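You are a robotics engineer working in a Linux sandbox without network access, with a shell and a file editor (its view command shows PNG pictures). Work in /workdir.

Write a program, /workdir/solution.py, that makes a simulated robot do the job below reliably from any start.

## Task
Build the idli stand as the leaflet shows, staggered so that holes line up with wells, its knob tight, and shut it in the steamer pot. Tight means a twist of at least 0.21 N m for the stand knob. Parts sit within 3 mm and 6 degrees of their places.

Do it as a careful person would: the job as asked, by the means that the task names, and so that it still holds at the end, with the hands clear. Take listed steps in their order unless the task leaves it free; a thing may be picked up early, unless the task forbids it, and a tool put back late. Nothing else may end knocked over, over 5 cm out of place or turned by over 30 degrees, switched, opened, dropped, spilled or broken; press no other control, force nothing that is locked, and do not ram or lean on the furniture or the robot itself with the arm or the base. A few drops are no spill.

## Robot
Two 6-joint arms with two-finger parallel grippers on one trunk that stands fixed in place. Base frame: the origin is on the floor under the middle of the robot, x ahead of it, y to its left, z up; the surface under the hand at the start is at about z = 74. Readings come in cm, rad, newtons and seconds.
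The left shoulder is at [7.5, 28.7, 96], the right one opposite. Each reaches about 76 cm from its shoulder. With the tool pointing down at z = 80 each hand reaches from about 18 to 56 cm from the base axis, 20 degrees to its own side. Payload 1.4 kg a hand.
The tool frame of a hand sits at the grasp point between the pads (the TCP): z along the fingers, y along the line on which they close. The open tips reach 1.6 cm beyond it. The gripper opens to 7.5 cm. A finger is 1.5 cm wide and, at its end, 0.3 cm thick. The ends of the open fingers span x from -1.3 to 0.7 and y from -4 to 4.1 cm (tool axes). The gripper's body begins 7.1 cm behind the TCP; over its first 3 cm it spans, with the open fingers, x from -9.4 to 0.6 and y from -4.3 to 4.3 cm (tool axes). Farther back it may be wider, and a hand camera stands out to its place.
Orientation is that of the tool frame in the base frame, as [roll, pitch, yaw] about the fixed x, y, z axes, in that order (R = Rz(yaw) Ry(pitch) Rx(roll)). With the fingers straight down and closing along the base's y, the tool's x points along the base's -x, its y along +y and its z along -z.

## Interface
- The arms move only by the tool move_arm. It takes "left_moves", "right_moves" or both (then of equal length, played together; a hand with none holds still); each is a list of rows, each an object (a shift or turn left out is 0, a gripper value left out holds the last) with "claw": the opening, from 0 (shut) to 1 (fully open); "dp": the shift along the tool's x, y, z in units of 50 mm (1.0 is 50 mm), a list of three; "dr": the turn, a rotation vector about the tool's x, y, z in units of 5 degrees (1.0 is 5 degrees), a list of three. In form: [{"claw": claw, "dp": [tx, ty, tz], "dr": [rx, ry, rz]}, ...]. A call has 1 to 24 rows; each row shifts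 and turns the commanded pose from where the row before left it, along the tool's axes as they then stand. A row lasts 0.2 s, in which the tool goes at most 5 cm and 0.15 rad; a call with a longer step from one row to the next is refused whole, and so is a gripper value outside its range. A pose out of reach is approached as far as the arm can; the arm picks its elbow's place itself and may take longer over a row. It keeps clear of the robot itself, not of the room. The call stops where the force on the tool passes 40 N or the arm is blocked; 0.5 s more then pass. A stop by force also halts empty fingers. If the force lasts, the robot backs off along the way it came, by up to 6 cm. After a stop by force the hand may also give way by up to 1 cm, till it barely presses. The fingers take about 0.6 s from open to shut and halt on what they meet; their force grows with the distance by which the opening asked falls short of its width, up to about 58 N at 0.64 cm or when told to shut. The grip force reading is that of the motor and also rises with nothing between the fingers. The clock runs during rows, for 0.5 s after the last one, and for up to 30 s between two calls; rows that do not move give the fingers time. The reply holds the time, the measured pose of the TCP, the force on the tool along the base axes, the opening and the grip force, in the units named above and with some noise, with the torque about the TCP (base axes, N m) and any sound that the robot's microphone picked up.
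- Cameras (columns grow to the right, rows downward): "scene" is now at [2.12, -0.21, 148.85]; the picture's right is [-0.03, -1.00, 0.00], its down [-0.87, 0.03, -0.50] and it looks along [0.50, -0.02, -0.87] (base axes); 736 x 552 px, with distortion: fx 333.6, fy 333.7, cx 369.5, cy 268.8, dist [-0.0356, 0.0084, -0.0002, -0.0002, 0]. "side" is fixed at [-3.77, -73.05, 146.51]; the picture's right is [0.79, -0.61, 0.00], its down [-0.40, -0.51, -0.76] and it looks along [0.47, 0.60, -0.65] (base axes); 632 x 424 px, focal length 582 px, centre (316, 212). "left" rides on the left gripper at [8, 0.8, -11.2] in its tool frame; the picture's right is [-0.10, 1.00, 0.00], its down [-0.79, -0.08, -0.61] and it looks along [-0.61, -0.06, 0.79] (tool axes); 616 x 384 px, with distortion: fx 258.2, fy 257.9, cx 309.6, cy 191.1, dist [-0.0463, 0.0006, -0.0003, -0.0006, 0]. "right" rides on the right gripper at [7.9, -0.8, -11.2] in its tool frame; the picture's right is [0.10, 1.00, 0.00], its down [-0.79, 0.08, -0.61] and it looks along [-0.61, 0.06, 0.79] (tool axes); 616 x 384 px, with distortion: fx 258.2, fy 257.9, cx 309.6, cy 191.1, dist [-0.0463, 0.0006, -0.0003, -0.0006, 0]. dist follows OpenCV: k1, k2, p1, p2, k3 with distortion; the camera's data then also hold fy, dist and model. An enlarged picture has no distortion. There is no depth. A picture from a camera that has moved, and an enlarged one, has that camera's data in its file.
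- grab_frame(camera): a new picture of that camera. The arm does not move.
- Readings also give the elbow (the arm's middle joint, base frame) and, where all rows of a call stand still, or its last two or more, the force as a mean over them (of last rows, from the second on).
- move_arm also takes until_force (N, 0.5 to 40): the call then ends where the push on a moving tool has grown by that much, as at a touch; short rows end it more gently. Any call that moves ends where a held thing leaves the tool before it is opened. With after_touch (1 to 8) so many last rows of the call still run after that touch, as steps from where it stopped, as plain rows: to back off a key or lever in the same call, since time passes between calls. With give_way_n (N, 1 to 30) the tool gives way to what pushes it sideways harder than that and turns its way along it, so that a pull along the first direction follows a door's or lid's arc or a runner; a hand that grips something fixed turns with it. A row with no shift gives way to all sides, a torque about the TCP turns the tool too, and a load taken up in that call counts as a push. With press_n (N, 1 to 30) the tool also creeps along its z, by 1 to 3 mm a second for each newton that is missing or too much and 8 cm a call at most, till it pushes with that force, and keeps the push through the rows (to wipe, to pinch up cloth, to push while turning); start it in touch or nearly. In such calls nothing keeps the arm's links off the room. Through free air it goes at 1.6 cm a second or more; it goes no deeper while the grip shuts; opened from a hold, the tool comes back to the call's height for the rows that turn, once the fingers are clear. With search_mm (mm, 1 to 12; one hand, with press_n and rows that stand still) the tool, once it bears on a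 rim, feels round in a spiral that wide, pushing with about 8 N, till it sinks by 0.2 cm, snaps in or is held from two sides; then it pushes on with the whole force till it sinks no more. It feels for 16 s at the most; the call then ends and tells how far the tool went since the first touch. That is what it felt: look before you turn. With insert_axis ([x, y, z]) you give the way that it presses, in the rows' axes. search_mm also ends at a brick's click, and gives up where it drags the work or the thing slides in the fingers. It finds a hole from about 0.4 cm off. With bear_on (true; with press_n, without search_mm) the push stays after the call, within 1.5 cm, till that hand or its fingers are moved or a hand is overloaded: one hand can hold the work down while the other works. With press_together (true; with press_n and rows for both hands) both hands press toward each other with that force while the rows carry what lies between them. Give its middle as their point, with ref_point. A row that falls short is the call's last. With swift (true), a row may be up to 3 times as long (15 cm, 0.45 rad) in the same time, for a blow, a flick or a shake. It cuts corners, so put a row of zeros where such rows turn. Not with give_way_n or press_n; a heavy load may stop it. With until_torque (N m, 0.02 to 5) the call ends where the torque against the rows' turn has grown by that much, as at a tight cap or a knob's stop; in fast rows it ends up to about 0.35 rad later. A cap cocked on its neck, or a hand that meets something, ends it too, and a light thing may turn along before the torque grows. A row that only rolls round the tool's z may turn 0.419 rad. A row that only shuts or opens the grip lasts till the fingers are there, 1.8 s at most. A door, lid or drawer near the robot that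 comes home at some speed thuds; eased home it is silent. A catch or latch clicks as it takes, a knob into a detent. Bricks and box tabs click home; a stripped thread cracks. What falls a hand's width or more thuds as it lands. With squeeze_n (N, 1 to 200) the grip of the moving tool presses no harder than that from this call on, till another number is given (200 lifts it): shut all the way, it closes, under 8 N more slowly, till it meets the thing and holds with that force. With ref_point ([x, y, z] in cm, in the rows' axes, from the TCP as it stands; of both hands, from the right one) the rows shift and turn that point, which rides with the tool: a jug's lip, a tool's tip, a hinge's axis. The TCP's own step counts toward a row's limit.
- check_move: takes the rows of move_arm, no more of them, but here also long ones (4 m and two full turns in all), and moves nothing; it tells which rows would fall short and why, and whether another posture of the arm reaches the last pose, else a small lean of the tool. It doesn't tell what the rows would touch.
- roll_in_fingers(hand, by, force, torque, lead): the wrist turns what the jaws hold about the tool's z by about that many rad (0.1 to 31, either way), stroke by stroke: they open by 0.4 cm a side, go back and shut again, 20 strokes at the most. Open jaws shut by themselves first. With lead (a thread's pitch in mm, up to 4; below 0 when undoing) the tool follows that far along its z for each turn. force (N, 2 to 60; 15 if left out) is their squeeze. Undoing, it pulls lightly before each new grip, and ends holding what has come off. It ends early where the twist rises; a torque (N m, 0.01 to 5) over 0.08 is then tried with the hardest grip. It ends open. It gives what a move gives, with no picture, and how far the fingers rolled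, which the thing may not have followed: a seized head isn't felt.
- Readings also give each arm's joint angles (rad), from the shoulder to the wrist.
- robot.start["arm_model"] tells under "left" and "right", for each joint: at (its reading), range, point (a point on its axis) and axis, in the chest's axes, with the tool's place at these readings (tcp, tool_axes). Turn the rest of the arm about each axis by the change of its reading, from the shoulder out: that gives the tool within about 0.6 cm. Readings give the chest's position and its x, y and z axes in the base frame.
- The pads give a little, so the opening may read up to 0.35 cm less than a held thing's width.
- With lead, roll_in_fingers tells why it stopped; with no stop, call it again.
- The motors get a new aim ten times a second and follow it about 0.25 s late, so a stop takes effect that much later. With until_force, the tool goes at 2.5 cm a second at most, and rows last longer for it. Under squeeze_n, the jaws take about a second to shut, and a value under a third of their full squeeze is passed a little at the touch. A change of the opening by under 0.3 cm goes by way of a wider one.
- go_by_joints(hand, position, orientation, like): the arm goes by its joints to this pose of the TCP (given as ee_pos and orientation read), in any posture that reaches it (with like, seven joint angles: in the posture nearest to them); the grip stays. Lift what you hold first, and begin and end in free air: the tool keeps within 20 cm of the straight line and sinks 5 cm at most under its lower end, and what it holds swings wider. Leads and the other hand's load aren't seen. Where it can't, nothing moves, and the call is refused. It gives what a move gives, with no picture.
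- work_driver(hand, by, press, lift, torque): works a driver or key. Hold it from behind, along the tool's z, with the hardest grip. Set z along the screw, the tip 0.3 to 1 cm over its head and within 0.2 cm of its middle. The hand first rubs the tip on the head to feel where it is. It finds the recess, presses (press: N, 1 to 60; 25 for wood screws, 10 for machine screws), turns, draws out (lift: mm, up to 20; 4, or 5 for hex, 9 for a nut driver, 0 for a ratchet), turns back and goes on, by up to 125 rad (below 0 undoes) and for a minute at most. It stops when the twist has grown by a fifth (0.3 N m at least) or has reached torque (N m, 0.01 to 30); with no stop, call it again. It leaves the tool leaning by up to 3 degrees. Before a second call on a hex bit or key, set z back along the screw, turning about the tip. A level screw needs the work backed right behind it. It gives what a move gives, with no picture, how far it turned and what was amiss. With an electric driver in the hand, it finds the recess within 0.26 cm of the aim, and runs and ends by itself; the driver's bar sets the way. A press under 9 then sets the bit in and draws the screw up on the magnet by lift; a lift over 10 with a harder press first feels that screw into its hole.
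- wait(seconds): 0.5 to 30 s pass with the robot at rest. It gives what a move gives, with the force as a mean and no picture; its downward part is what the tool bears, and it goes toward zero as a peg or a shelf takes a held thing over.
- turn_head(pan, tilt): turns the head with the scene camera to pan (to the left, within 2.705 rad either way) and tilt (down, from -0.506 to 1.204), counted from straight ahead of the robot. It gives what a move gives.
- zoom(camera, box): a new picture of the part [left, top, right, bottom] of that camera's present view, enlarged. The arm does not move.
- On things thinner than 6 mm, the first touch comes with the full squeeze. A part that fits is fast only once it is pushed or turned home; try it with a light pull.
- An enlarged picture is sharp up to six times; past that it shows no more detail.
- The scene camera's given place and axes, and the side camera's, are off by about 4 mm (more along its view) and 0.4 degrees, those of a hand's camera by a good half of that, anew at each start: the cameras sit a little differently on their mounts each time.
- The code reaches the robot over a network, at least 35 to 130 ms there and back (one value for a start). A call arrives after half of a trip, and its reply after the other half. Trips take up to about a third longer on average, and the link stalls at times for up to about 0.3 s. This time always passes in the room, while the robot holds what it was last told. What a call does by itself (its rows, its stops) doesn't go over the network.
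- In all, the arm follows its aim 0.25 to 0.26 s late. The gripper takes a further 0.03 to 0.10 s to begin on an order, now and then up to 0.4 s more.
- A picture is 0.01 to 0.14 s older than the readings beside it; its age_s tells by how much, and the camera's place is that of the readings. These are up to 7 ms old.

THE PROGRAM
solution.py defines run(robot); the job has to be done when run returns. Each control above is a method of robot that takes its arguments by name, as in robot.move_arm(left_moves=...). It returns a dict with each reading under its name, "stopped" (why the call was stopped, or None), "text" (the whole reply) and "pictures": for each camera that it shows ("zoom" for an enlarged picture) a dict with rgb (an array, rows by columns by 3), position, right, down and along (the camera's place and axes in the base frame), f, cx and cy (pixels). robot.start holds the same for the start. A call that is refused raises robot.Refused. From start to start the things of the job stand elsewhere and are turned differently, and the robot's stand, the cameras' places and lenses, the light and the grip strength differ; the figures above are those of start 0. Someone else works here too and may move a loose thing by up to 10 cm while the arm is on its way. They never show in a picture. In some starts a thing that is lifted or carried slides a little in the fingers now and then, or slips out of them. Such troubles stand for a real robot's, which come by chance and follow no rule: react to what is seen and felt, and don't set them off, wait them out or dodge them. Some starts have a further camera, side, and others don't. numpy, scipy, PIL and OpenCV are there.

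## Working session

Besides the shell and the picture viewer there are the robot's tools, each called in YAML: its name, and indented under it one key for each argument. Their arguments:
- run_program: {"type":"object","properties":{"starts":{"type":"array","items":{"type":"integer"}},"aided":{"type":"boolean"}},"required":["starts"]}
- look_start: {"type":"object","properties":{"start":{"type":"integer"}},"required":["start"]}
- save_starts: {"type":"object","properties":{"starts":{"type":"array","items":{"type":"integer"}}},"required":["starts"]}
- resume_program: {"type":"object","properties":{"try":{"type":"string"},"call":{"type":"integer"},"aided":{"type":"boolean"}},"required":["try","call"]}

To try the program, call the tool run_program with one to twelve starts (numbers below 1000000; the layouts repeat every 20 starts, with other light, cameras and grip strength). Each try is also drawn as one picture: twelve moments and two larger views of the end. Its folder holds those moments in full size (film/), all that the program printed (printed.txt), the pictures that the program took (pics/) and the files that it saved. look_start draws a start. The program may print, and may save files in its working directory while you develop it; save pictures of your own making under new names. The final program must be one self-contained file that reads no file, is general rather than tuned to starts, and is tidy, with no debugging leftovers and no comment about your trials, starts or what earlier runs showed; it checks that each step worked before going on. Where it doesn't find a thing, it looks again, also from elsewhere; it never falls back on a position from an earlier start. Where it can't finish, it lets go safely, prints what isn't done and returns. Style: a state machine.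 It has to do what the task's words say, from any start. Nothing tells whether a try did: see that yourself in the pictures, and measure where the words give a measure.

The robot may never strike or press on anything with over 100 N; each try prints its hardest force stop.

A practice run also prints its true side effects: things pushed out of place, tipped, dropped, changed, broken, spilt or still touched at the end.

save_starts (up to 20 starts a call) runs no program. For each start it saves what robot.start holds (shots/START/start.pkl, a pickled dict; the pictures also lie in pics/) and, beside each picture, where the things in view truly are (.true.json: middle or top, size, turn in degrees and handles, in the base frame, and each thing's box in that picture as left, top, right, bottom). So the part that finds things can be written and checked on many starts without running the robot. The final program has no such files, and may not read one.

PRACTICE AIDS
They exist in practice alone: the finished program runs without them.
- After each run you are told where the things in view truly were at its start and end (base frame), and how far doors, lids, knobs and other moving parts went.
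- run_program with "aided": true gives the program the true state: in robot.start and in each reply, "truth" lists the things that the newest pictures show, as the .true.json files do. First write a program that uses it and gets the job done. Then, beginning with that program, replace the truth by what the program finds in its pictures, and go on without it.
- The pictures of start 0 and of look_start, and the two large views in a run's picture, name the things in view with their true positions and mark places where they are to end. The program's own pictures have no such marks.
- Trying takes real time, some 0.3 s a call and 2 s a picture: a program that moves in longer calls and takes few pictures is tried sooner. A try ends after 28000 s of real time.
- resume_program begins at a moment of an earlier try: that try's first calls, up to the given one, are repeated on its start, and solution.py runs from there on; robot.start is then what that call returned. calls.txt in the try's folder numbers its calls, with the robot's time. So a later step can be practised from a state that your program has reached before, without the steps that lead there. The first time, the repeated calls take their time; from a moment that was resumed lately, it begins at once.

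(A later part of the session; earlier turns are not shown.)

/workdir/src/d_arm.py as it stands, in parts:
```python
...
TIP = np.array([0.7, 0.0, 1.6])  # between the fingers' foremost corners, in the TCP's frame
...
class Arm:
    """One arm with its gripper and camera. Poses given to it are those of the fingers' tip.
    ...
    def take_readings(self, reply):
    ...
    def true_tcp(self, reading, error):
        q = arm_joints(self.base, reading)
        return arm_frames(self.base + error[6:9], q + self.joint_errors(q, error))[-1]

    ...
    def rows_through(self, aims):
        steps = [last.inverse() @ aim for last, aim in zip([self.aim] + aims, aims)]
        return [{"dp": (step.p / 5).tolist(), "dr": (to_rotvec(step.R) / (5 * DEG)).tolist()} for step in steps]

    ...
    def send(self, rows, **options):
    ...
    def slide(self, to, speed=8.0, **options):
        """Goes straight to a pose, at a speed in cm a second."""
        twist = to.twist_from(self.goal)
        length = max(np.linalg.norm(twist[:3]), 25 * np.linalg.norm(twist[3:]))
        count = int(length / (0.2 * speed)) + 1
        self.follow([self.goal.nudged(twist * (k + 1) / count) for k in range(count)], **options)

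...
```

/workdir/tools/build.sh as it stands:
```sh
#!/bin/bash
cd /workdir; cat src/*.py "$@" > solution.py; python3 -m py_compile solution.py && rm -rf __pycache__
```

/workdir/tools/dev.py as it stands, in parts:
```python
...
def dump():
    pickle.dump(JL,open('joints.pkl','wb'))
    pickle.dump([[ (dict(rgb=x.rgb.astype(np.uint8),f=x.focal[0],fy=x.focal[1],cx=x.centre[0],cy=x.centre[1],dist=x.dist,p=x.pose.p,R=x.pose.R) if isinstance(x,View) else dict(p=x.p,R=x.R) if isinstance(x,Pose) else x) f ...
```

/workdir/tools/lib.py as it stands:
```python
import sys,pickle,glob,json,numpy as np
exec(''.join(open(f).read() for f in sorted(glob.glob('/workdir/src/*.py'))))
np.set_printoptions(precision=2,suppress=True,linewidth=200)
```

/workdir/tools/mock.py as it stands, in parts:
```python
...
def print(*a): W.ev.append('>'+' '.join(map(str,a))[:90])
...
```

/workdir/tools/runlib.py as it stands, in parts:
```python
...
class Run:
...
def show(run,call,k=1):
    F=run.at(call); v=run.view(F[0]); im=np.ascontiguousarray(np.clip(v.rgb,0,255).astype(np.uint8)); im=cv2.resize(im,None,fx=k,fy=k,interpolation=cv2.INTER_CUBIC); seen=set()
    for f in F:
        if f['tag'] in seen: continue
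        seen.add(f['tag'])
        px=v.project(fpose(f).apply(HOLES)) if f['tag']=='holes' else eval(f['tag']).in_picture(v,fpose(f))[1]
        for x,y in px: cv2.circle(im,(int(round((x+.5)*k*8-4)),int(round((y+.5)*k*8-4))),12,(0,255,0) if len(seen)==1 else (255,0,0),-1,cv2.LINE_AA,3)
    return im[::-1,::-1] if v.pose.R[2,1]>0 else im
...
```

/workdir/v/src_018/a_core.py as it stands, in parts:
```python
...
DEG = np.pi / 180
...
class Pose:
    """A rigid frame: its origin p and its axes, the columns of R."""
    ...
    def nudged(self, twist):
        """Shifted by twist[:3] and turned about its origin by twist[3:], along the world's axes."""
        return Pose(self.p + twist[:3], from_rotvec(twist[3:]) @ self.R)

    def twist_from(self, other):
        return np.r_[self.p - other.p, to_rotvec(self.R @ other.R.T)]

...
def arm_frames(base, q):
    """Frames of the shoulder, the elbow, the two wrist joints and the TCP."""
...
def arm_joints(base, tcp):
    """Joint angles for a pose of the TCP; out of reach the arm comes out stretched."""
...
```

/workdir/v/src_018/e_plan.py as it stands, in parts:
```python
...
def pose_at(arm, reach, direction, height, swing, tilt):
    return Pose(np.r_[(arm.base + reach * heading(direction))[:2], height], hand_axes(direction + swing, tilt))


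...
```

```bash
cd /workdir && awk '/== pick call 296/,/== pick call 346/' runs/019_start43/log.txt | cut -c1-200; awk '/== pick call 396/,/== pick call 438/' runs/019_start43/log.txt | cut -c1-200 | head -20; awk '/== thread call 522/,/== pick call 602/' runs/019_start43/log.txt | cut -c1-200
```

```text
== pick call 296 t 246 real 955 cpu 28
    knob [38.46  1.88 74.2 ] right [ 45.53  44.47  75.9  -29.98  46.96] -> set_aside
    settle 299 [38.39  1.82 78.71] lag [ 0.1   0.06  0.19  0.15 -0.2  -0.12] F [-0.9 -1.3  0.8] T [ 0.03 -0.01 -0.01] trim [ 0.14  0.01 -0.21]
      fit KNOB.outline pic 300 moved [ 0.27 -0.42  0.1 ] lean 0.1 yaw 0 share 0.22
== recover call 300 t 256 real 971 cpu 28 the knob is not where it was
    grip 301 opening 5.99 [38.4   1.84 78.73] lag [ 0.09  0.04  0.17  0.07 -0.21 -0.09] F [-1.1 -1.4 -0.4] T [ 0.02 -0.04  0.  ]
== look call 301 t 258 real 973 cpu 28
    state at call 303
    scene tiers 1 top_spacer True covered False plates 3 spacers 2 knob True
       plate [46.92  3.91 77.62] yaw 12 lean 0.2
== pick call 321 t 264 real 1031 cpu 30
    knob [38.42  1.86 74.2 ] right [ 45.48  44.49  75.9  -29.98  47.06] -> set_aside
    settle 324 [38.3   1.71 78.76] lag [ 0.14  0.16  0.14  0.33 -0.25  0.02] F [-1.1 -1.4  1.3] T [-0.06  0.05 -0.05] trim [ 0.2   0.01 -0.26]
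      fit KNOB.outline pic 325 moved [-0.16 -0.62  0.35] lean 0.2 yaw 0 share 0.32
== recover call 325 t 275 real 1051 cpu 30 the knob is not where it was
    grip 326 opening 6.00 [38.35  1.79 78.79] lag [ 0.09  0.08  0.11  0.04 -0.19  0.01] F [-0.8 -0.3  0.8] T [-0.02  0.01  0.02]
== look call 326 t 277 real 1053 cpu 30
    state at call 328
    scene tiers 1 top_spacer True covered False plates 3 spacers 2 knob True
       plate [46.92  3.91 77.63] yaw 12 lean 0.2
== pick call 346 t 283 real 1111 cpu 33
== pick call 396 t 320 real 1269 cpu 38
    plate [46.19 21.87 75.41] left [ 40.98 -11.33  75.81 -75.09  40.19] -> thread
    settle 399 [46.16 21.91 78.81] lag [ 0.02  0.03  0.01 -0.12  0.23  0.01] F [-0.3 -0.6  0.8] T [0.06 0.03 0.02] trim [-0.03 -0.05 -0.28]
      fit PLATE.outline pic 400 moved [ 0.02  0.04 -0.06] lean 0.7 yaw -36 share 0.78
    sight plate [46.21 21.92 75.36] off [ 0.02  0.04 -0.06] ERR [-0.39  0.02 -0.04] yaw 0 tilt 0
    slide 401 [46.28 21.88 76.83] lag [-0.08  0.11  0.12 -0.12  0.23  0.01] F [-4.9 -0.6  2.2] T [0.05 0.06 0.03]
    slide 402 [46.05 21.93 76.18] lag [ 0.15  0.06  0.08  0.08 -0.24  0.4 ] F [ 0.1 -0.5  1.8] T [0.06 0.06 0.  ]
    slide 403 [46.12 22.02 75.71] lag [ 0.08 -0.03  0.04  0.25 -0.41  0.03] F [-6.4 -1.8  0.9] T [ 0.04 -0.01  0.05]
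    settle 403 [46.12 22.02 75.71] lag [ 0.08 -0.03  0.04  0.25 -0.41  0.03] F [-6.4 -1.8  0.9] T [ 0.04 -0.01  0.05] trim [ 0.1   0.06 -0.08]
    grip 404 opening 1.57 [46.15 21.97 75.74] lag [ 0.05  0.01  0.02  0.19 -0.32  0.08] F [-2.3 -0.9  0.4] T [ 0.   -0.04  0.  ]
== thread call 405 t 339 real 1305 cpu 38
    slide 406 [46.23 21.8  78.43] lag [-0.03  0.19  0.33  0.3  -0.15  0.16] F [ 6.6  0.7 -4. ] T [ 0.01 -0.05 -0.03]
    settle 407 [46.84  3.87 94.16] lag [ 0.05  0.1  -0.27  0.41 -0.2  -0.2 ] F [-10.2   4.7  -4.8] T [-0.08 -0.01 -0.04] trim [0. 0. 0.]
      fit NEAR_RIM[PLATE] pic 408 moved [ 0.15 -0.13  0.  ] lean 0.2 yaw 12 share 0.73
      fit PLATE.outline pic 408 moved [-0.03  0.2  -0.03] lean 0.2 yaw -47 share 0.69
      fit PLATE.outline pic 408 moved [-0.03  0.2  -0.03] lean 0.3 yaw -47 share 0.68
    track True [46.84  4.01 93.75] yaw -47 lean 0.2 ERR [-0.46  0.11 -0.05] yaw -0 tilt 1
    rod [46.93  3.91 90.3 ] off [ 0.  0. -0.] [ 48.46 -32.47  93.88 -65.78  39.73]
    slide 409 [46.96  3.86 92.  ] lag [-0.03 -0.02  0.01 -0.47  0.06  0.09] F [ 3.7 -2.4  0.4] T [0.06 0.05 0.01]
    slide 410 [46.97  3.8  91.35] lag [-0.03  0.03  0.11  0.05 -0.04  0.19] F [-6.7  2.1 -2.2] T [-0.05  0.    0.01]
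== thread call 522 t 449 real 1699 cpu 46
    slide 523 [ 34.92 -22.52  77.56] lag [ 0.4   0.17  0.56  0.13 -0.97 -0.17] F [-0.1  0.2 -4.1] T [ 0.04 -0.09  0.04]
    settle 524 [46.59  3.25 93.58] lag [ 0.07  0.22 -0.18 -0.16  0.3   0.28] F [-5.7 -5.4 -3.1] T [ 0.04 -0.1   0.  ] trim [0. 0. 0.]
      fit ROD pic 525 moved [ 0.04  0.17 -0.24] lean 0.1 yaw -0 share 0.82
      fit SPACER.handle pic 525 moved [ 0.07 -0.01 -0.06] lean 0.5 yaw 23 share 0.81
      fit SPACER.handle pic 525 moved [ 0.07 -0.02 -0.06] lean 0.5 yaw 24 share 0.84
    track True [46.93  3.53 92.66] yaw 23 lean 0.5 ERR [-0.67 -0.07 -0.04] tilt 0
    rod [46.95  3.97 90.06] off [-0.    0.16 -0.24] [52.67 39.48 93.4   0.07 32.56]
    slide 526 [46.63  3.72 92.51] lag [-0.09 -0.11 -0.2  -0.16  0.03  0.17] F [1.  1.  0.7] T [-0.05  0.05 -0.01]
    slide 527 [46.42  3.59 91.47] lag [ 0.12  0.02  0.29  0.27 -0.22 -0.16] F [-6.3 -5.5 -1.6] T [ 0.03 -0.09  0.01]
    slide 528 [46.53  3.58 91.47] lag [ 0.01  0.02 -0.11  0.19 -0.29 -0.22] F [-2.6 -2.1 -1.3] T [-0.02  0.    0.02]
    slide 529 [46.98  3.92 91.16] lag [-0.44 -0.31 -0.75 -0.99  1.17 -0.05] F [2.  1.8 3.8] T [-0.03  0.07 -0.04]
    slide 530 [46.55  3.61 93.12] lag [-0.01 -0.    0.28 -0.17  0.16 -0.11] F [-2.  -2.2 -1.9] T [ 0.06 -0.07 -0.01]
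      fit ROD pic 531 moved [ 0.12  0.15 -0.23] lean 0.2 yaw -0 share 0.89
      fit SPACER.handle pic 531 moved [-0.05 -0.05  0.03] lean 0.6 yaw 21 share 0.76
      fit SPACER.handle pic 531 moved [-0.03 -0.03  0.  ] lean 1.4 yaw 25 share 0.83
    track True [46.86  3.87 92.22] yaw 21 lean 0.6 ERR [-0.64 -0.13  0.02] tilt 1
    rod [47.02  3.95 90.07] off [ 0.07  0.15 -0.23] [52.66 39.67 93.4   0.62 32.53]
    slide 532 [46.36  3.64 92.14] lag [ 0.09 -0.21  0.15  0.24 -0.33  0.14] F [7.2 7.3 1. ] T [-0.06  0.08 -0.09]
    slide 533 [46.36  3.38 91.62] lag [ 0.08  0.04  0.12  0.42 -0.4   0.21] F [2.4 2.2 0.4] T [-0.08  0.06 -0.05]
    slide 534 [46.54  3.4  91.31] lag [-0.09  0.03  0.03 -0.22  0.25 -0.19] F [2.8 2.9 1.1] T [ 0.    0.06 -0.03]
    slide 535 [46.57  3.42 90.75] lag [-0.13  0.   -0.37 -0.34  0.37 -0.19] F [1.4 0.8 1.7] T [-0.04  0.05 -0.03]
    slide 536 [46.54  3.44 93.38] lag [-0.1  -0.02  0.02 -0.14  0.16 -0.19] F [-2.6 -1.8 -2.6] T [ 0.06 -0.05  0.01]
      fit ROD pic 537 moved [-0.09 -0.25  0.04] lean 0.2 yaw -0 share 0.92
      fit SPACER.handle pic 537 moved [ 0.02  0.01 -0.02] lean 0.1 yaw 24 share 0.80
      fit SPACER.handle pic 537 moved [ 0.03  0.02 -0.02] lean 0.4 yaw 23 share 0.84
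    track True [46.86  3.73 92.45] yaw 24 lean 0.1 ERR [-0.54 -0.17  0.05] tilt 1
    rod [46.82  3.59 90.34] off [-0.13 -0.21  0.04] [52.48 39.58 93.4   4.11 33.51]
    slide 538 [46.66  3.44 92.89] lag [ 0.04 -0.   -0.32  0.07  0.04  0.11] F [1.8 2.2 0.4] T [-0.06  0.05 -0.02]
    slide 539 [46.61  3.45 92.26] lag [ 0.08 -0.02 -0.24  0.11 -0.01 -0.  ] F [0.3 1.1 0.3] T [-0.06  0.05 -0.01]
    slide 540 [46.74  3.57 91.64] lag [-0.04 -0.14 -0.01 -0.35  0.19 -0.19] F [-3.  -2.3  0.5] T [-0.04  0.09  0.06]
    slide 541 [46.74  3.51 91.13] lag [-0.04 -0.08 -0.46 -0.43  0.27 -0.19] F [3.8 4.3 4.1] T [-0.11  0.08  0.  ]
    slide 542 [46.81  3.46 93.24] lag [-0.12 -0.02  0.16 -0.35  0.19 -0.13] F [-3.2 -2.4 -1.8] T [ 0.06 -0.04  0.  ]
      fit ROD pic 543 moved [-0.04 -0.28 -0.02] lean 0.2 yaw -0 share 0.88
      fit SPACER.handle pic 543 moved [-0.02 -0.02  0.01] lean 0.5 yaw 25 share 0.79
      fit SPACER.handle pic 543 moved [-0.01 -0.02  0.01] lean 0.5 yaw 25 share 0.79
    track True [47.1   3.72 92.33] yaw 25 lean 0.5 ERR [-0.5  -0.28  0.03] tilt 0
    rod [46.87  3.57 90.28] off [-0.08 -0.24 -0.02] [52.67 39.42 93.4   4.47 33.92]
    slide 544 [46.38  3.28 92.36] lag [-0.05  0.12  0.13  0.38 -0.54  0.05] F [3.8 2.6 1.4] T [-0.05  0.04  0.05]
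    slide 545 [46.35  3.38 91.85] lag [-0.02  0.02  0.1   0.14 -0.14 -0.06] F [1.7 2.1 1.4] T [0.01 0.07 0.  ]
    slide 546 [46.31  3.3  91.67] lag [ 0.02  0.09 -0.12  0.06 -0.05  0.06] F [1.7 2.5 2.2] T [-0.01  0.09 -0.01]
    slide 547 [46.39  3.45 90.93] lag [-0.05 -0.05 -0.33 -0.22  0.39  0.01] F [1.7 1.8 1.2] T [-0.01  0.04  0.07]
    slide 548 [46.37  3.45 90.38] lag [-0.04 -0.06 -0.38 -0.3   0.47 -0.05] F [1.7 1.4 2.5] T [-0.03  0.1  -0.04]
    slide 549 [46.41  3.37 93.27] lag [-0.08  0.03  0.13 -0.03  0.17  0.01] F [ 3.   1.5 -1.2] T [ 0.04 -0.03  0.01]
      fit ROD pic 550 moved [-0.1  -0.18  0.01] lean 0.2 yaw -0 share 0.92
      fit SPACER.handle pic 550 moved [ 0.01  0.01 -0.01] lean 0.0 yaw 24 share 0.81
      fit SPACER.handle pic 550 moved [ 0.01  0.02 -0.01] lean 0.1 yaw 22 share 0.84
    track True [46.72  3.67 92.31] yaw 24 lean 0.0 ERR [-0.58 -0.13  0.01] tilt 0
    rod [46.82  3.66 90.31] off [-0.13 -0.15  0.01] [52.37 39.64 93.4   4.26 33.99]
    slide 551 [46.48  3.26 92.73] lag [ 0.11 -0.17 -0.19  0.15 -0.06  0.43] F [1.1 1.6 0.2] T [-0.04  0.05 -0.03]
    slide 552 [46.53  3.17 91.87] lag [ 0.06 -0.08  0.11  0.01  0.11  0.06] F [1.7 1.5 1.2] T [-0.06  0.04 -0.02]
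    slide 553 [46.52  3.07 91.64] lag [ 0.07  0.02 -0.06  0.03 -0.03 -0.37] F [-4.4 -2.4 -2.3] T [ 0.03 -0.05 -0.03]
    slide 554 [46.74  3.13 91.19] lag [-0.15 -0.04 -0.56 -0.46  0.3  -0.12] F [2.4 3.3 2.1] T [-0.09  0.05 -0.03]
    slide 555 [46.57  3.01 93.  ] lag [ 0.02  0.08  0.39 -0.07 -0.11 -0.12] F [ 0.   0.1 -1. ] T [ 0.06 -0.05  0.  ]
== recover call 555 t 480 real 1791 cpu 47 the spacer doesn't go onto the rod
== look call 555 t 480 real 1791 cpu 47
    state at call 557
    scene tiers 3 top_spacer False covered False plates 1 spacers 0 knob False
       plate [46.95  3.81 84.2 ] yaw 13 lean 0.2
== thread call 573 t 487 real 1836 cpu 49
    settle 576 [46.67  3.46 93.43] lag [-0.05  0.07 -0.01 -0.01  0.14  0.13] F [-2.7 -2.1 -1.5] T [ 0.   -0.01  0.  ] trim [ 0.05  0.16 -0.35]
      fit ROD pic 577 moved [ 0.15  0.12 -0.29] lean 0.2 yaw -0 share 0.84
      fit SPACER.handle pic 577 moved [-0.  0.  0.] lean 0.3 yaw 18 share 0.80
      fit SPACER.handle pic 577 moved [-0.01 -0.    0.01] lean 0.4 yaw 19 share 0.82
    track True [47.    3.69 92.51] yaw 18 lean 0.3 ERR [-0.6  -0.21 -0.09] tilt 0
    rod [47.06  3.9  90.01] off [ 0.11  0.09 -0.29] [52.67 39.54 93.43  0.   34.16]
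    slide 578 [46.77  3.77 92.47] lag [-0.09 -0.2  -0.24 -0.12 -0.03  0.3 ] F [-0.1  0.5  1.1] T [-0.02 -0.01 -0.02]
    slide 579 [46.67  3.56 91.42] lag [ 0.02  0.01  0.27  0.04 -0.28 -0.1 ] F [5.4 4.3 1.9] T [-0.09  0.05 -0.07]
    slide 580 [46.61  3.55 91.21] lag [ 0.08  0.02  0.08  0.04 -0.29 -0.28] F [6.1 5.9 1.9] T [-0.05  0.08 -0.04]
    slide 581 [46.5   3.59 90.3 ] lag [ 0.18 -0.02  0.03  0.29 -0.07 -0.28] F [0.9 1.  2.3] T [-0.08  0.09  0.06]
    slide 582 [46.49  3.59 89.95] lag [ 0.19 -0.02 -0.22  0.29 -0.07 -0.28] F [0.4 0.2 0.8] T [-0.02  0.07 -0.01]
    slide 583 [46.47  3.59 86.36] lag [ 0.21 -0.02 -0.13  0.3  -0.06 -0.17] F [ 0.4 -0.1  2.5] T [0.01 0.   0.05]
    grip 584 opening 3.08 [46.73  3.82 86.41] lag [-0.05 -0.25 -0.17 -0.33  0.68 -0.28] F [0.  0.1 1.3] T [-0.01 -0.02  0.01]
    slide 585 [46.57  3.57 92.6 ] lag [ 0.12 -0.    0.83  0.37 -0.16 -0.17] F [-2.8 -1.5 -2.1] T [ 0.07 -0.08  0.04]
== look call 585 t 506 real 1876 cpu 49
    state at call 586
    scene tiers 3 top_spacer True covered False plates 1 spacers 0 knob False
       plate [46.94  3.81 84.22] yaw 13 lean 0.2
== pick call 602 t 511 real 1911 cpu 51
```

```bash
cd /workdir && awk '/== pick call 79/,/== search call 172/' runs/019_start45/log.txt | cut -c1-200; ls runs/019_start45 runs/019_start45/film
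```

```text
== pick call 79 t 84 real 281 cpu 12
    spacer [30.85 -3.44 74.19] left [ 41.69 -53.38  75.29  -0.    46.97] -> thread
    settle 81 [31.   -3.5  78.51] lag [-0.13  0.05 -0.22  0.1   0.14  0.04] F [-0.5 -0.1  2. ] T [0.06 0.01 0.02] trim [0. 0. 0.]
      fit SPACER.handle pic 82 moved [ 0.13 -0.5  -0.03] lean 0.2 yaw -0 share 0.88
    sight spacer [30.98 -3.93 74.16] off [ 0.13 -0.5  -0.03] ERR [-0.02 -0.43  0.16] tilt 0
    slide 83 [30.88 -3.74 76.32] lag [ 0.13 -0.22  0.14 -0.14 -0.03  0.21] F [-3.1  4.1  2.1] T [-0.04  0.01 -0.05]
    slide 84 [30.98 -3.87 75.75] lag [ 0.03 -0.09  0.01 -0.26 -0.16  0.13] F [-1.1  1.7  2.8] T [ 0.06  0.08 -0.02]
    slide 85 [31.07 -3.97 75.21] lag [-0.06  0.02  0.05 -0.07 -0.35 -0.19] F [ 0.4 -0.5  0.3] T [ 0.06  0.05 -0.02]
    settle 85 [31.07 -3.97 75.21] lag [-0.06  0.02  0.05 -0.07 -0.35 -0.19] F [ 0.4 -0.5  0.3] T [ 0.06  0.05 -0.02] trim [-0.04 -0.18 -0.1 ]
    grip 86 opening 1.40 [31.16 -4.27 75.38] lag [-0.16  0.32 -0.12  0.62  0.17 -0.21] F [-0.2 -0.1  0.9] T [-0.02  0.03 -0.04]
== thread call 86 t 101 real 315 cpu 12
    slide 87 [30.95 -3.97 77.86] lag [ 0.06  0.01  0.4   0.18 -0.2  -0.13] F [ 0.1 -0.9 -1.8] T [-0.07 -0.08 -0.03]
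    settle 88 [57.3   1.58 93.93] lag [ 0.03  0.16 -0.2  -0.01  0.08  0.45] F [-7.8  3.9 -3. ] T [-0.04 -0.05  0.04] trim [0. 0. 0.]
      fit ROD pic 89 moved [ 0.33 -0.2  -0.05] lean 0.2 yaw -0 share 0.89
      fit SPACER.handle pic 89 moved [-0.1  -0.08 -0.08] lean 1.1 yaw 20 share 0.76
      fit SPACER.handle pic 89 moved [-0.09 -0.08 -0.08] lean 1.7 yaw 28 share 0.78
    track True [56.98  1.71 92.68] yaw 20 lean 1.1 ERR [0.18 0.01 0.08] tilt 1
    rod [57.4   1.8  90.25] off [ 0.37 -0.18 -0.05] [ 58.59 -28.83  93.73   0.07  47.62]
    slide 90 [57.73  2.01 92.77] lag [ 0.04 -0.32  0.08  0.   -0.01  0.16] F [-6.2  3.3 -0.4] T [-0.01  0.03 -0.03]
    slide 91 [57.71  1.8  92.3 ] lag [ 0.06 -0.11 -0.   -0.16 -0.25  0.12] F [-2.7  2.5 -0.5] T [ 0.02  0.02 -0.03]
    slide 92 [57.95  1.55 92.22] lag [-0.18  0.14 -0.32  0.52  0.42 -0.15] F [ 6.3 -2.6  2.6] T [ 0.05  0.11 -0.01]
    slide 93 [58.16  1.48 91.66] lag [-0.39  0.21 -0.71  0.96  1.22 -0.03] F [ 7.  -3.7  3.1] T [ 0.05  0.16 -0.03]
    slide 94 [57.59  1.71 92.81] lag [ 0.18 -0.02  0.92 -0.25 -0.79 -0.  ] F [-6.4  3.9 -3.2] T [-0.07 -0.1  -0.05]
      fit ROD pic 95 moved [-0.03 -0.28  0.11] lean 0.3 yaw -0 share 0.90
      fit SPACER.handle pic 95 moved [-0.04  0.02  0.02] lean 0.6 yaw 22 share 0.86
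      fit SPACER.handle pic 95 moved [-0.04  0.02  0.02] lean 0.4 yaw 27 share 0.86
    track True [57.21  1.87 91.59] yaw 22 lean 0.6 ERR [ 0.01 -0.23  0.09] tilt 2
    rod [57.07  1.72 90.42] off [ 0.05 -0.26  0.11] [ 59.   -28.67  93.73   3.95  46.79]
    slide 96 [57.28  1.69 93.22] lag [-0.03  0.05 -0.23 -0.09  0.03  0.46] F [ 7.9 -3.6 -0.2] T [-0.01 -0.07 -0.11]
    slide 97 [57.1   1.75 92.32] lag [ 0.14  0.    0.12 -0.12 -0.14 -0.23] F [-5.6  4.3 -2.5] T [-0.01 -0.08 -0.09]
    slide 98 [57.33  1.8  92.45] lag [-0.09 -0.06 -0.41  0.18  0.28 -0.32] F [0.2 0.  1.1] T [0.04 0.01 0.02]
    slide 99 [57.41  1.82 91.5 ] lag [-0.17 -0.08 -0.42  0.21  0.52 -0.23] F [ 7.1 -4.1  1. ] T [0.04 0.13 0.07]
    slide 100 [57.21  1.83 92.9 ] lag [ 0.03 -0.08  0.83 -0.17 -0.18  0.  ] F [-1.2  0.4 -1.4] T [-0.05 -0.06  0.  ]
      fit ROD pic 101 moved [ 0.46 -0.33 -0.09] lean 0.1 yaw 0 share 0.82
      fit SPACER.handle pic 101 moved [ 0.03 -0.02 -0.01] lean 0.3 yaw 22 share 0.78
      fit SPACER.handle pic 101 moved [ 0.02 -0.01 -0.01] lean 0.3 yaw 28 share 0.77
    track True [56.85  1.91 91.63] yaw 22 lean 0.3 ERR [ 0.05 -0.19  0.13] tilt 1
    rod [57.52  1.64 90.22] off [ 0.49 -0.34 -0.09] [ 58.52 -28.87  93.73   6.22  46.58]
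    slide 102 [58.09  1.45 93.59] lag [ 0.1  -0.04 -0.78  0.11  0.46  0.45] F [-9.5  5.7 -3.1] T [ 0.   -0.1  -0.03]
    slide 103 [58.22  1.38 92.83] lag [-0.03  0.03 -0.58  0.18  0.17  0.1 ] F [ 4.7 -3.6  2.2] T [ 0.03  0.1  -0.02]
    slide 104 [58.16  1.4  91.81] lag [0.03 0.01 0.05 0.16 0.12 0.1 ] F [ 0.8 -0.1  1. ] T [ 0.09  0.07 -0.03]
    slide 105 [58.33  1.27 90.96] lag [-0.14  0.14 -0.06  0.45  0.61 -0.15] F [-9.7  6.1 -1.7] T [-0.02 -0.06 -0.07]
    slide 106 [58.36  1.3  90.39] lag [-0.17  0.11 -0.09  0.3   0.37 -0.25] F [-1.7  0.7  1.1] T [ 0.02  0.05 -0.02]
    slide 107 [58.67  1.02 80.44] lag [-0.48  0.39 -0.97  0.79  1.2  -0.34] F [ 5.3 -2.7  1.6] T [ 0.03  0.04 -0.04]
    grip 108 opening 3.09 [58.78  1.08 80.43] lag [-0.59  0.33 -0.95  0.54  1.32 -0.52] F [-4.   2.   1.6] T [-0.11 -0.05 -0.04]
    slide 109 [58.12  1.34 92.3 ] lag [ 0.07  0.07  1.43 -0.83 -0.87 -0.39] F [-7.1  4.5 -3. ] T [-0.04 -0.08 -0.07]
== look call 109 t 129 real 403 cpu 13
    state at call 110
    scene tiers 0 top_spacer False covered False plates 4 spacers 3 knob True
== pick call 125 t 134 real 449 cpu 15
    lid [ 38.14 -40.44  73.93] right [ 33.84 -18.05  79.93   0.05  46.77] -> set_aside
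    settle 126 [ 38.3  -40.54  83.11] lag [-0.13  0.05 -0.18  0.    0.14  0.17] F [1.5 1.4 3.6] T [ 0.01  0.11 -0.03] trim [0. 0. 0.]
      fit LID.handle pic 127 moved [ 0.05 -0.28 -0.16] lean 0.4 yaw -0 share 0.76
    sight lid [ 38.19 -40.72  73.76] off [ 0.05 -0.28 -0.16] ERR [-0.01 -0.22  0.06] tilt 0
    slide 128 [ 38.4  -40.72  81.  ] lag [-0.15 -0.04 -0.03  0.04 -0.18  0.22] F [-0.5  0.2  3.8] T [0.07 0.14 0.05]
    slide 129 [ 38.07 -40.73  80.19] lag [ 0.18 -0.03  0.07 -0.02 -0.16 -0.09] F [0.6 0.7 2.2] T [ 0.01  0.11 -0.09]
    slide 130 [ 38.27 -40.73  79.71] lag [-0.02 -0.04  0.05  0.06 -0.06 -0.1 ] F [-2.3  1.6  4.3] T [ 0.06  0.13 -0.01]
    settle 130 [ 38.27 -40.73  79.71] lag [-0.02 -0.04  0.05  0.06 -0.06 -0.1 ] F [-2.3  1.6  4.3] T [ 0.06  0.13 -0.01] trim [-0.03 -0.05 -0.08]
    grip 131 opening 3.11 [ 38.26 -40.76  79.7 ] lag [-0.01 -0.01  0.06  0.02 -0.05 -0.09] F [-0.3  1.   0.9] T [ 0.06  0.03 -0.02]
== look call 132 t 147 real 468 cpu 15
    slide 133 [ 37.51 -40.46  81.79] lag [ 0.74 -0.3   0.97 -0.65 -1.69 -0.03] F [ 3.3 -1.9 -5.2] T [-0.02 -0.13 -0.03]
    state at call 134
    scene tiers 0 top_spacer False covered False plates 4 spacers 3 knob True
== set_aside call 149 t 151 real 519 cpu 17
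    settle 152 [ 42.06 -49.84  82.68] lag [ 0.02 -0.12  0.26 -0.19 -0.26 -0.17] F [ 1.7 -1.1 -0.5] T [0.05 0.1  0.  ] trim [ 0.52 -0.35  0.56]
    slide 153 [ 42.04 -49.9   80.62] lag [ 0.04 -0.06  0.01  0.03  0.22 -0.14] F [-0.3 -0.4  0.4] T [ 0.09  0.13 -0.02]
    settle 153 [ 42.04 -49.9   80.62] lag [ 0.04 -0.06  0.01  0.03  0.22 -0.14] F [-0.3 -0.4  0.4] T [ 0.09  0.13 -0.02] trim [ 0.52 -0.35  0.56]
    slide 154 [ 42.06 -49.93  79.86] lag [ 0.03 -0.03 -0.03  0.03  0.22 -0.14] F [ 0.5 -0.5 -1.2] T [ 0.07  0.06 -0.01]
    grip 156 opening 4.67 [ 42.35 -50.06  80.08] lag [-0.26  0.1  -0.24  0.46  1.17 -0.14] F [-0.3 -0.2  0.6] T [0.04 0.08 0.  ]
    slide 157 [ 42.56 -50.14  83.2 ] lag [-0.47  0.19 -0.26  0.76  1.63 -0.08] F [-0.6  0.2 -4.7] T [-0.09 -0.12  0.05]
== look call 157 t 166 real 546 cpu 17
    state at call 158
    scene tiers 0 top_spacer False covered False plates 4 spacers 3 knob True
       lid [ 41.95 -49.58  73.9 ] yaw 0 lean 0.3
== search call 172 t 170 real 591 cpu 19
runs/019_start45:
calls.txt
dev.pkl
film
film.png
log.txt
pics
printed.txt
solution.py

runs/019_start45/film:
00_0s.png
01_36s.png
02_73s.png
03_125s.png
04_179s.png
05_251s.png
06_350s.png
07_481s.png
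08_639s.png
09_787s.png
10_918s.png
11_1026s.png
```

```bash
cd /workdir && cat tools/data.py | head -40; cat tools/ed.py; cat > v/t1.py <<'E'
exec(open('/workdir/tools/runlib.py').read())
r=Run('019_start45'); ims=[show(r,c) for c in (89,95,101)]
r=Run('019_start43'); ims+=[show(r,c) for c in (525,531,537)]
print([i.shape for i in ims])
cv2.imwrite('v/a.png',np.vstack([np.hstack(ims[:3]),np.hstack(ims[3:])])[...,::-1])
E
python3 v/t1.py
```

```text
exec(open('/workdir/tools/lib.py').read())
STARTS=[20,21,23,25,26,28,32,35]
def load(s): return pickle.load(open(f'/workdir/runs/017_start{s}/data.pkl','rb'))
def view_of(d,by=None):
    rgb=cv2.imdecode(d['png'],1) if 'png' in d else d['rgb']
    pose=Pose(d['p'],d['R'])
    return View(dict(rgb=rgb,f=d['f'],fy=d['fy'],cx=d['cx'],cy=d['cy'],dist=d['dist']),pose if by is None else by@pose)
def level_of(D):
    l=[d for d in D if d['tag']=='level'][0]; return Pose(l['p'],l['R'])
def sheet(ims,cols,w,out,labels=None):
    o=[]
    for i,im in enumerate(ims):
        im=np.clip(im,0,255).astype(np.uint8)
        if im.ndim==2: im=np.dstack([im]*3)
        s=w/im.shape[1]; im=cv2.resize(np.ascontiguousarray(im[...,::-1]),(w,int(im.shape[0]*s)),interpolation=cv2.INTER_AREA if s<1 else cv2.INTER_CUBIC)
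        if labels: cv2.putText(im,str(labels[i]),(4,16),0,0.5,(0,255,255),1)
        o.append(im)
    rows=[]
    for i in range(0,len(o),cols):
        g=o[i:i+cols]; h=max(a.shape[0] for a in g); R=np.zeros((h,w*cols,3),np.uint8)
        for j,a in enumerate(g): R[:a.shape[0],j*w:j*w+w]=a
        rows.append(R)
    cv2.imwrite(out,np.vstack(rows))
def draw(v,outline,pose,im=None,col=(0,255,0),k=1):
    im=v.rgb.copy() if im is None else im
    for x,y in outline.in_picture(v,pose)[1]: cv2.circle(im,(int(round((x+.5)*k*8-4)),int(round((y+.5)*k*8-4))),10,col,-1,cv2.LINE_AA,3)
    return im
def crop(v,outline,poses,pad=1.25):
    px=outline.in_picture(v,poses[-1])[1]; c=(px.min(0)+px.max(0))/2; h=(px.max(0)-px.min(0)).max()/2*pad; k=480/(2*h)
    M=np.array([[k,0,240-k*c[0]],[0,k,240-k*c[1]]]); im=cv2.warpAffine(v.rgb,M,(480,480),flags=cv2.INTER_CUBIC)
    im=np.clip(im,0,255).astype(np.uint8)
    for pose,col in zip(poses[::-1],[(0,255,0),(255,0,255)]):
        for x,y in outline.in_picture(v,pose)[1]@M[:,:2].T+M[:,2]: cv2.circle(im,(int(round(x*8)),int(round(y*8))),9,col,-1,cv2.LINE_AA,3)
    return im[::-1,::-1] if v.pose.R[2,1]>0 else im
def best_level(s): return Pose(*pickle.load(open('/workdir/v/levels.pkl','rb'))[s])
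def scatter(x,y,xl,yl,title='',col=None,size=(300,300)):
    im=np.full((size[1],size[0],3),255,np.uint8); X=lambda v:int((v-xl[0])/(xl[1]-xl[0])*size[0]); Y=lambda v:int((yl[1]-v)/(yl[1]-yl[0])*size[1])
    cv2.line(im,(X(0),0),(X(0),size[1]),(180,)*3); cv2.line(im,(0,Y(0)),(size[0],Y(0)),(180,)*3); cv2.rectangle(im,(0,0),(size[0]-1,size[1]-1),(0,0,0))
    for i,(a,b) in enumerate(zip(x,y)): cv2.circle(im,(X(a),Y(b)),2,(0,0,200) if col is None else col[i],-1)
    cv2.putText(im,f'{title} y{yl}',(4,14),0,0.45,(0,0,0),1); return im
def sub(f,a,b,n=1):
    f='/workdir/'+f; s=open(f).read(); assert s.count(a)>=1,(f,a); assert n==0 or s.count(a)==1,('many',f,a); open(f,'w').write(s.replace(a,b))
def between(f,a,b,new):
    f='/workdir/'+f; s=open(f).read(); i=s.index(a); j=s.index(b,i); open(f,'w').write(s[:i]+new+s[j:])
A,B,C,D,E,F,G=['src/'+n+'.py' for n in 'a_core b_vision c_things d_arm e_plan f_scene g_job'.split()]
[(385, 616, 3), (385, 616, 3), (385, 616, 3), (385, 616, 3), (385, 616, 3), (385, 616, 3)]
```

View /workdir/v/a.png

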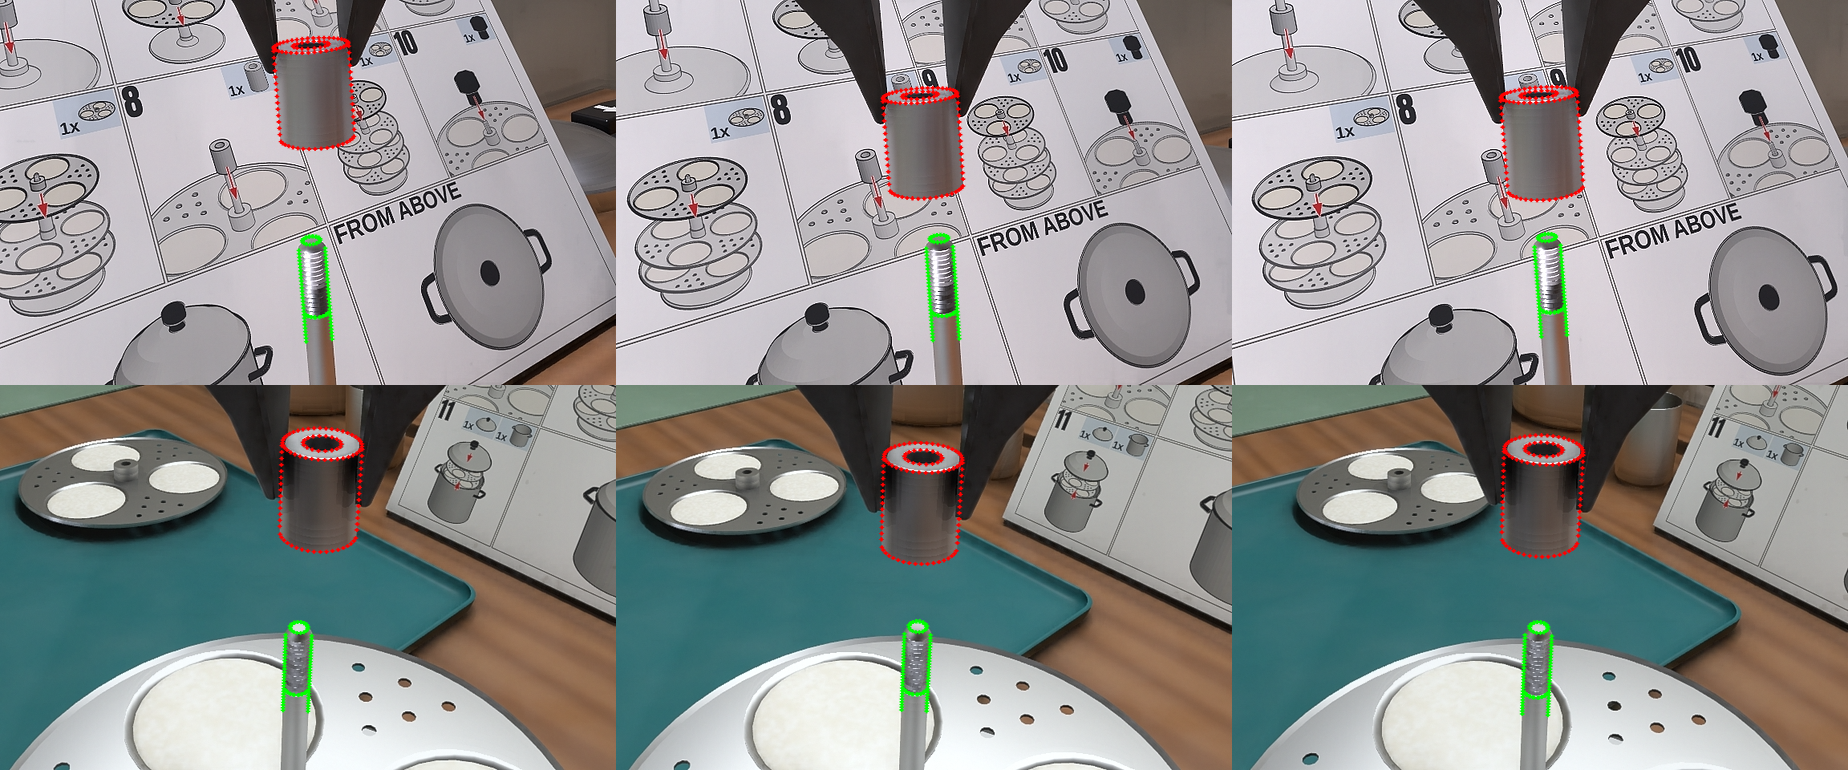

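```bash
cd /workdir
cat > v/exp_fric.py <<'E'


import pickle
def run(robot):
    arms=[Arm(robot,s) for s in ('left','right')]; D=[]; rng=np.random.default_rng(1)
    def rec(arm,tag):
        D.append(dict(side=arm.side,tag=tag,cmd=arm_joints(arm.base,arm.aim),q=arm_joints(arm.base,arm.reading),ang=list(arm.angles),F=arm.force,T=arm.torque,base=arm.base))
    def go(arm,q,tag,n=1):
        aim=arm_frames(arm.base,q)[-1]; tw=aim.twist_from(arm.aim)
        rows=arm.rows_through([arm.aim.nudged(tw*(k+1)/n) for k in range(n)]); arm.aim=aim
        arm.send(rows); rec(arm,tag)
    for arm in arms:
        s=np.sign(arm.base[1])
        for k,(reach,z,tilt) in enumerate([(36,99,25),(57,99,47)]):
            arm.slide(pose_at(arm,reach,s*10*DEG,z,0,tilt*DEG),15); rec(arm,'arrive')
            q=arm_joints(arm.base,arm.aim); q0=q.copy()
            for i in range(45):
                size=rng.choice([0.004,0.012,0.03])
                q=q+rng.normal(size=6)*size*np.array([1,1,1,1,1.5,1.5])-0.15*(q-q0)
                go(arm,q,'%d'%k,int(rng.choice([2,2,4])))
                if i%9==0:
                    arm.take_readings(robot.wait(seconds=1.0)); rec(arm,'wait')
            arm.goal=arm.true_tcp(arm.aim,arm.error)@Pose(TIP)
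        arm.slide(pose_at(arm,30,s*40*DEG,102,0,20*DEG),15)
    pickle.dump(D,open('fric.pkl','wb'))
E
tools/build.sh v/exp_fric.py
```

```text
(no output)
```

run_program:
  starts: [41,43,45]
  aided: true

```text
start 41: the program ran to its end; ended at 248 s after 206 calls; force stops 0; side effects: none; picture: runs/020_start41/film.png
truly, at the start (base frame, cm): idli stand middle [45.0, -13.8, 82.1], turned -1.0 degrees; spacer sleeve middle [23.2, -13.9, 75.0], turned 116.0 degrees; idli plate middle [32.8, 24.0, 75.5], turned -93.0 degrees; spacer sleeve middle [36.5, -9.0, 75.0], turned -84.0 degrees; idli plate middle [31.8, 6.0, 75.5], turned -68.0 degrees; spacer sleeve middle [29.3, -15.1, 75.0], turned 170.0 degrees; idli plate middle [50.8, 23.1, 75.5], turned -133.0 degrees; spacer sleeve middle [27.2, -40.1, 75.0], turned -3.0 degrees; idli plate middle [49.9, 5.0, 75.5], turned -83.0 degrees; steamer pot middle [49.7, -37.0, 81.8], turned -45.0 degrees; steamer lid middle [33.2, -50.5, 77.8], turned -90.0 degrees; stand knob middle [21.2, -31.0, 75.6], turned -94.0 degrees; orange tray middle [29.7, -28.5, 74.5], turned -90.0 degrees; teal tray middle [41.3, 14.5, 74.5], turned -93.0 degrees; leaflet middle [72.3, -13.8, 87.3], turned -90.0 degrees
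truly, at the end (base frame, cm): idli stand middle [45.0, -13.8, 82.1], turned -1.0 degrees; spacer sleeve middle [23.2, -13.9, 75.0], turned 116.0 degrees; idli plate middle [32.8, 24.0, 75.5], turned -93.0 degrees; spacer sleeve middle [36.5, -9.0, 75.0], turned -84.0 degrees; idli plate middle [31.8, 6.0, 75.5], turned -68.0 degrees; spacer sleeve middle [29.3, -15.1, 75.0], turned 170.0 degrees; idli plate middle [50.8, 23.1, 75.5], turned -133.0 degrees; spacer sleeve middle [27.2, -40.1, 75.0], turned -3.0 degrees; idli plate middle [49.9, 5.0, 75.5], turned -83.0 degrees; steamer pot middle [49.7, -37.0, 81.8], turned -45.0 degrees; steamer lid middle [33.2, -50.5, 77.8], turned -90.0 degrees; stand knob middle [21.2, -31.0, 75.6], turned -94.0 degrees; orange tray middle [29.7, -28.5, 74.5], turned -90.0 degrees

start 43: the program ran to its end; ended at 246 s after 206 calls; force stops 0; side effects: none; picture: runs/020_start43/film.png
truly, at the start (base frame, cm): idli stand middle [47.3, 3.8, 82.1], turned 5.0 degrees; spacer sleeve middle [37.6, -10.6, 75.0], turned -61.0 degrees; idli plate middle [46.9, 40.0, 75.5], turned -91.0 degrees; spacer sleeve middle [36.1, -22.2, 75.0], turned 161.0 degrees; idli plate middle [46.6, 21.9, 75.5], turned -66.0 degrees; spacer sleeve middle [60.0, 2.3, 75.0], turned -139.0 degrees; idli plate middle [65.0, 39.6, 75.5], turned -131.0 degrees; spacer sleeve middle [43.8, -25.4, 75.0], turned 113.0 degrees; idli plate middle [64.7, 21.6, 75.5], turned -81.0 degrees; steamer pot middle [64.7, -22.0, 81.8], turned -45.0 degrees; steamer lid middle [47.6, -33.8, 78.4], turned -90.0 degrees; stand knob middle [37.2, 3.9, 75.6], turned 168.0 degrees; orange tray middle [44.7, -13.5, 74.5], turned -90.0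 degrees; teal tray middle [55.8, 30.8, 74.5], turned -91.0 degrees
truly, at the end (base frame, cm): idli stand middle [47.3, 3.8, 82.1], turned 5.0 degrees; spacer sleeve middle [37.6, -10.6, 75.0], turned -61.0 degrees; idli plate middle [46.9, 40.0, 75.5], turned -91.0 degrees; spacer sleeve middle [36.1, -22.2, 75.0], turned 161.0 degrees; idli plate middle [46.6, 21.9, 75.5], turned -66.0 degrees; spacer sleeve middle [60.0, 2.3, 75.0], turned -139.0 degrees; idli plate middle [65.0, 39.6, 75.5], turned -131.0 degrees; spacer sleeve middle [43.8, -25.4, 75.0], turned 113.0 degrees; idli plate middle [64.7, 21.6, 75.5], turned -81.0 degrees; steamer pot middle [64.7, -22.0, 81.8], turned -45.0 degrees; steamer lid middle [47.6, -33.8, 78.4], turned -90.0 degrees; stand knob middle [37.2, 3.9, 75.6], turned 168.0 degrees; teal tray middle [55.8, 30.8, 74.5], turned -91.0 degrees

start 45: the program ran to its end; ended at 264 s after 206 calls; force stops 0; side effects: none; picture: runs/020_start45/film.png
truly, at the start (base frame, cm): idli stand middle [57.0, 2.0, 82.1], turned 177.0 degrees; spacer sleeve middle [26.0, -0.1, 75.0], turned -138.0 degrees; idli plate middle [35.6, 36.5, 75.5], turned -88.0 degrees; spacer sleeve middle [31.0, -3.5, 75.0], turned -76.0 degrees; idli plate middle [36.1, 18.5, 75.5], turned -63.0 degrees; spacer sleeve middle [37.1, 0.0, 75.0], turned -105.0 degrees; idli plate middle [53.7, 37.0, 75.5], turned -128.0 degrees; spacer sleeve middle [45.8, -5.5, 75.0], turned 112.0 degrees; idli plate middle [54.2, 18.9, 75.5], turned -78.0 degrees; steamer pot middle [54.7, -27.0, 81.8], turned -45.0 degrees; steamer lid middle [38.2, -40.5, 77.8], turned -90.0 degrees; stand knob middle [50.3, -7.7, 75.6], turned 82.0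 degrees; orange tray middle [32.3, -17.6, 74.5], turned -90.0 degrees; teal tray middle [44.9, 27.7, 74.5], turned -88.0 degrees
truly, at the end (base frame, cm): idli stand middle [57.0, 2.0, 82.1], turned 177.0 degrees; spacer sleeve middle [26.0, -0.1, 75.0], turned -138.0 degrees; idli plate middle [35.6, 36.5, 75.5], turned -88.0 degrees; spacer sleeve middle [31.0, -3.5, 75.0], turned -76.0 degrees; idli plate middle [36.1, 18.5, 75.5], turned -63.0 degrees; spacer sleeve middle [37.1, 0.0, 75.0], turned -105.0 degrees; idli plate middle [53.7, 37.0, 75.5], turned -128.0 degrees; spacer sleeve middle [45.8, -5.5, 75.0], turned 112.0 degrees; idli plate middle [54.2, 18.9, 75.5], turned -78.0 degrees; steamer pot middle [54.7, -27.0, 81.8], turned -45.0 degrees; steamer lid middle [38.2, -40.5, 77.8], turned -90.0 degrees; stand knob middle [50.3, -7.7, 75.6], turned 82.0 degrees; teal tray middle [44.9, 27.7, 74.5], turned -88.0 degrees; orange tray middle [32.3, -17.6, 74.5], turned -90.0 degrees
```

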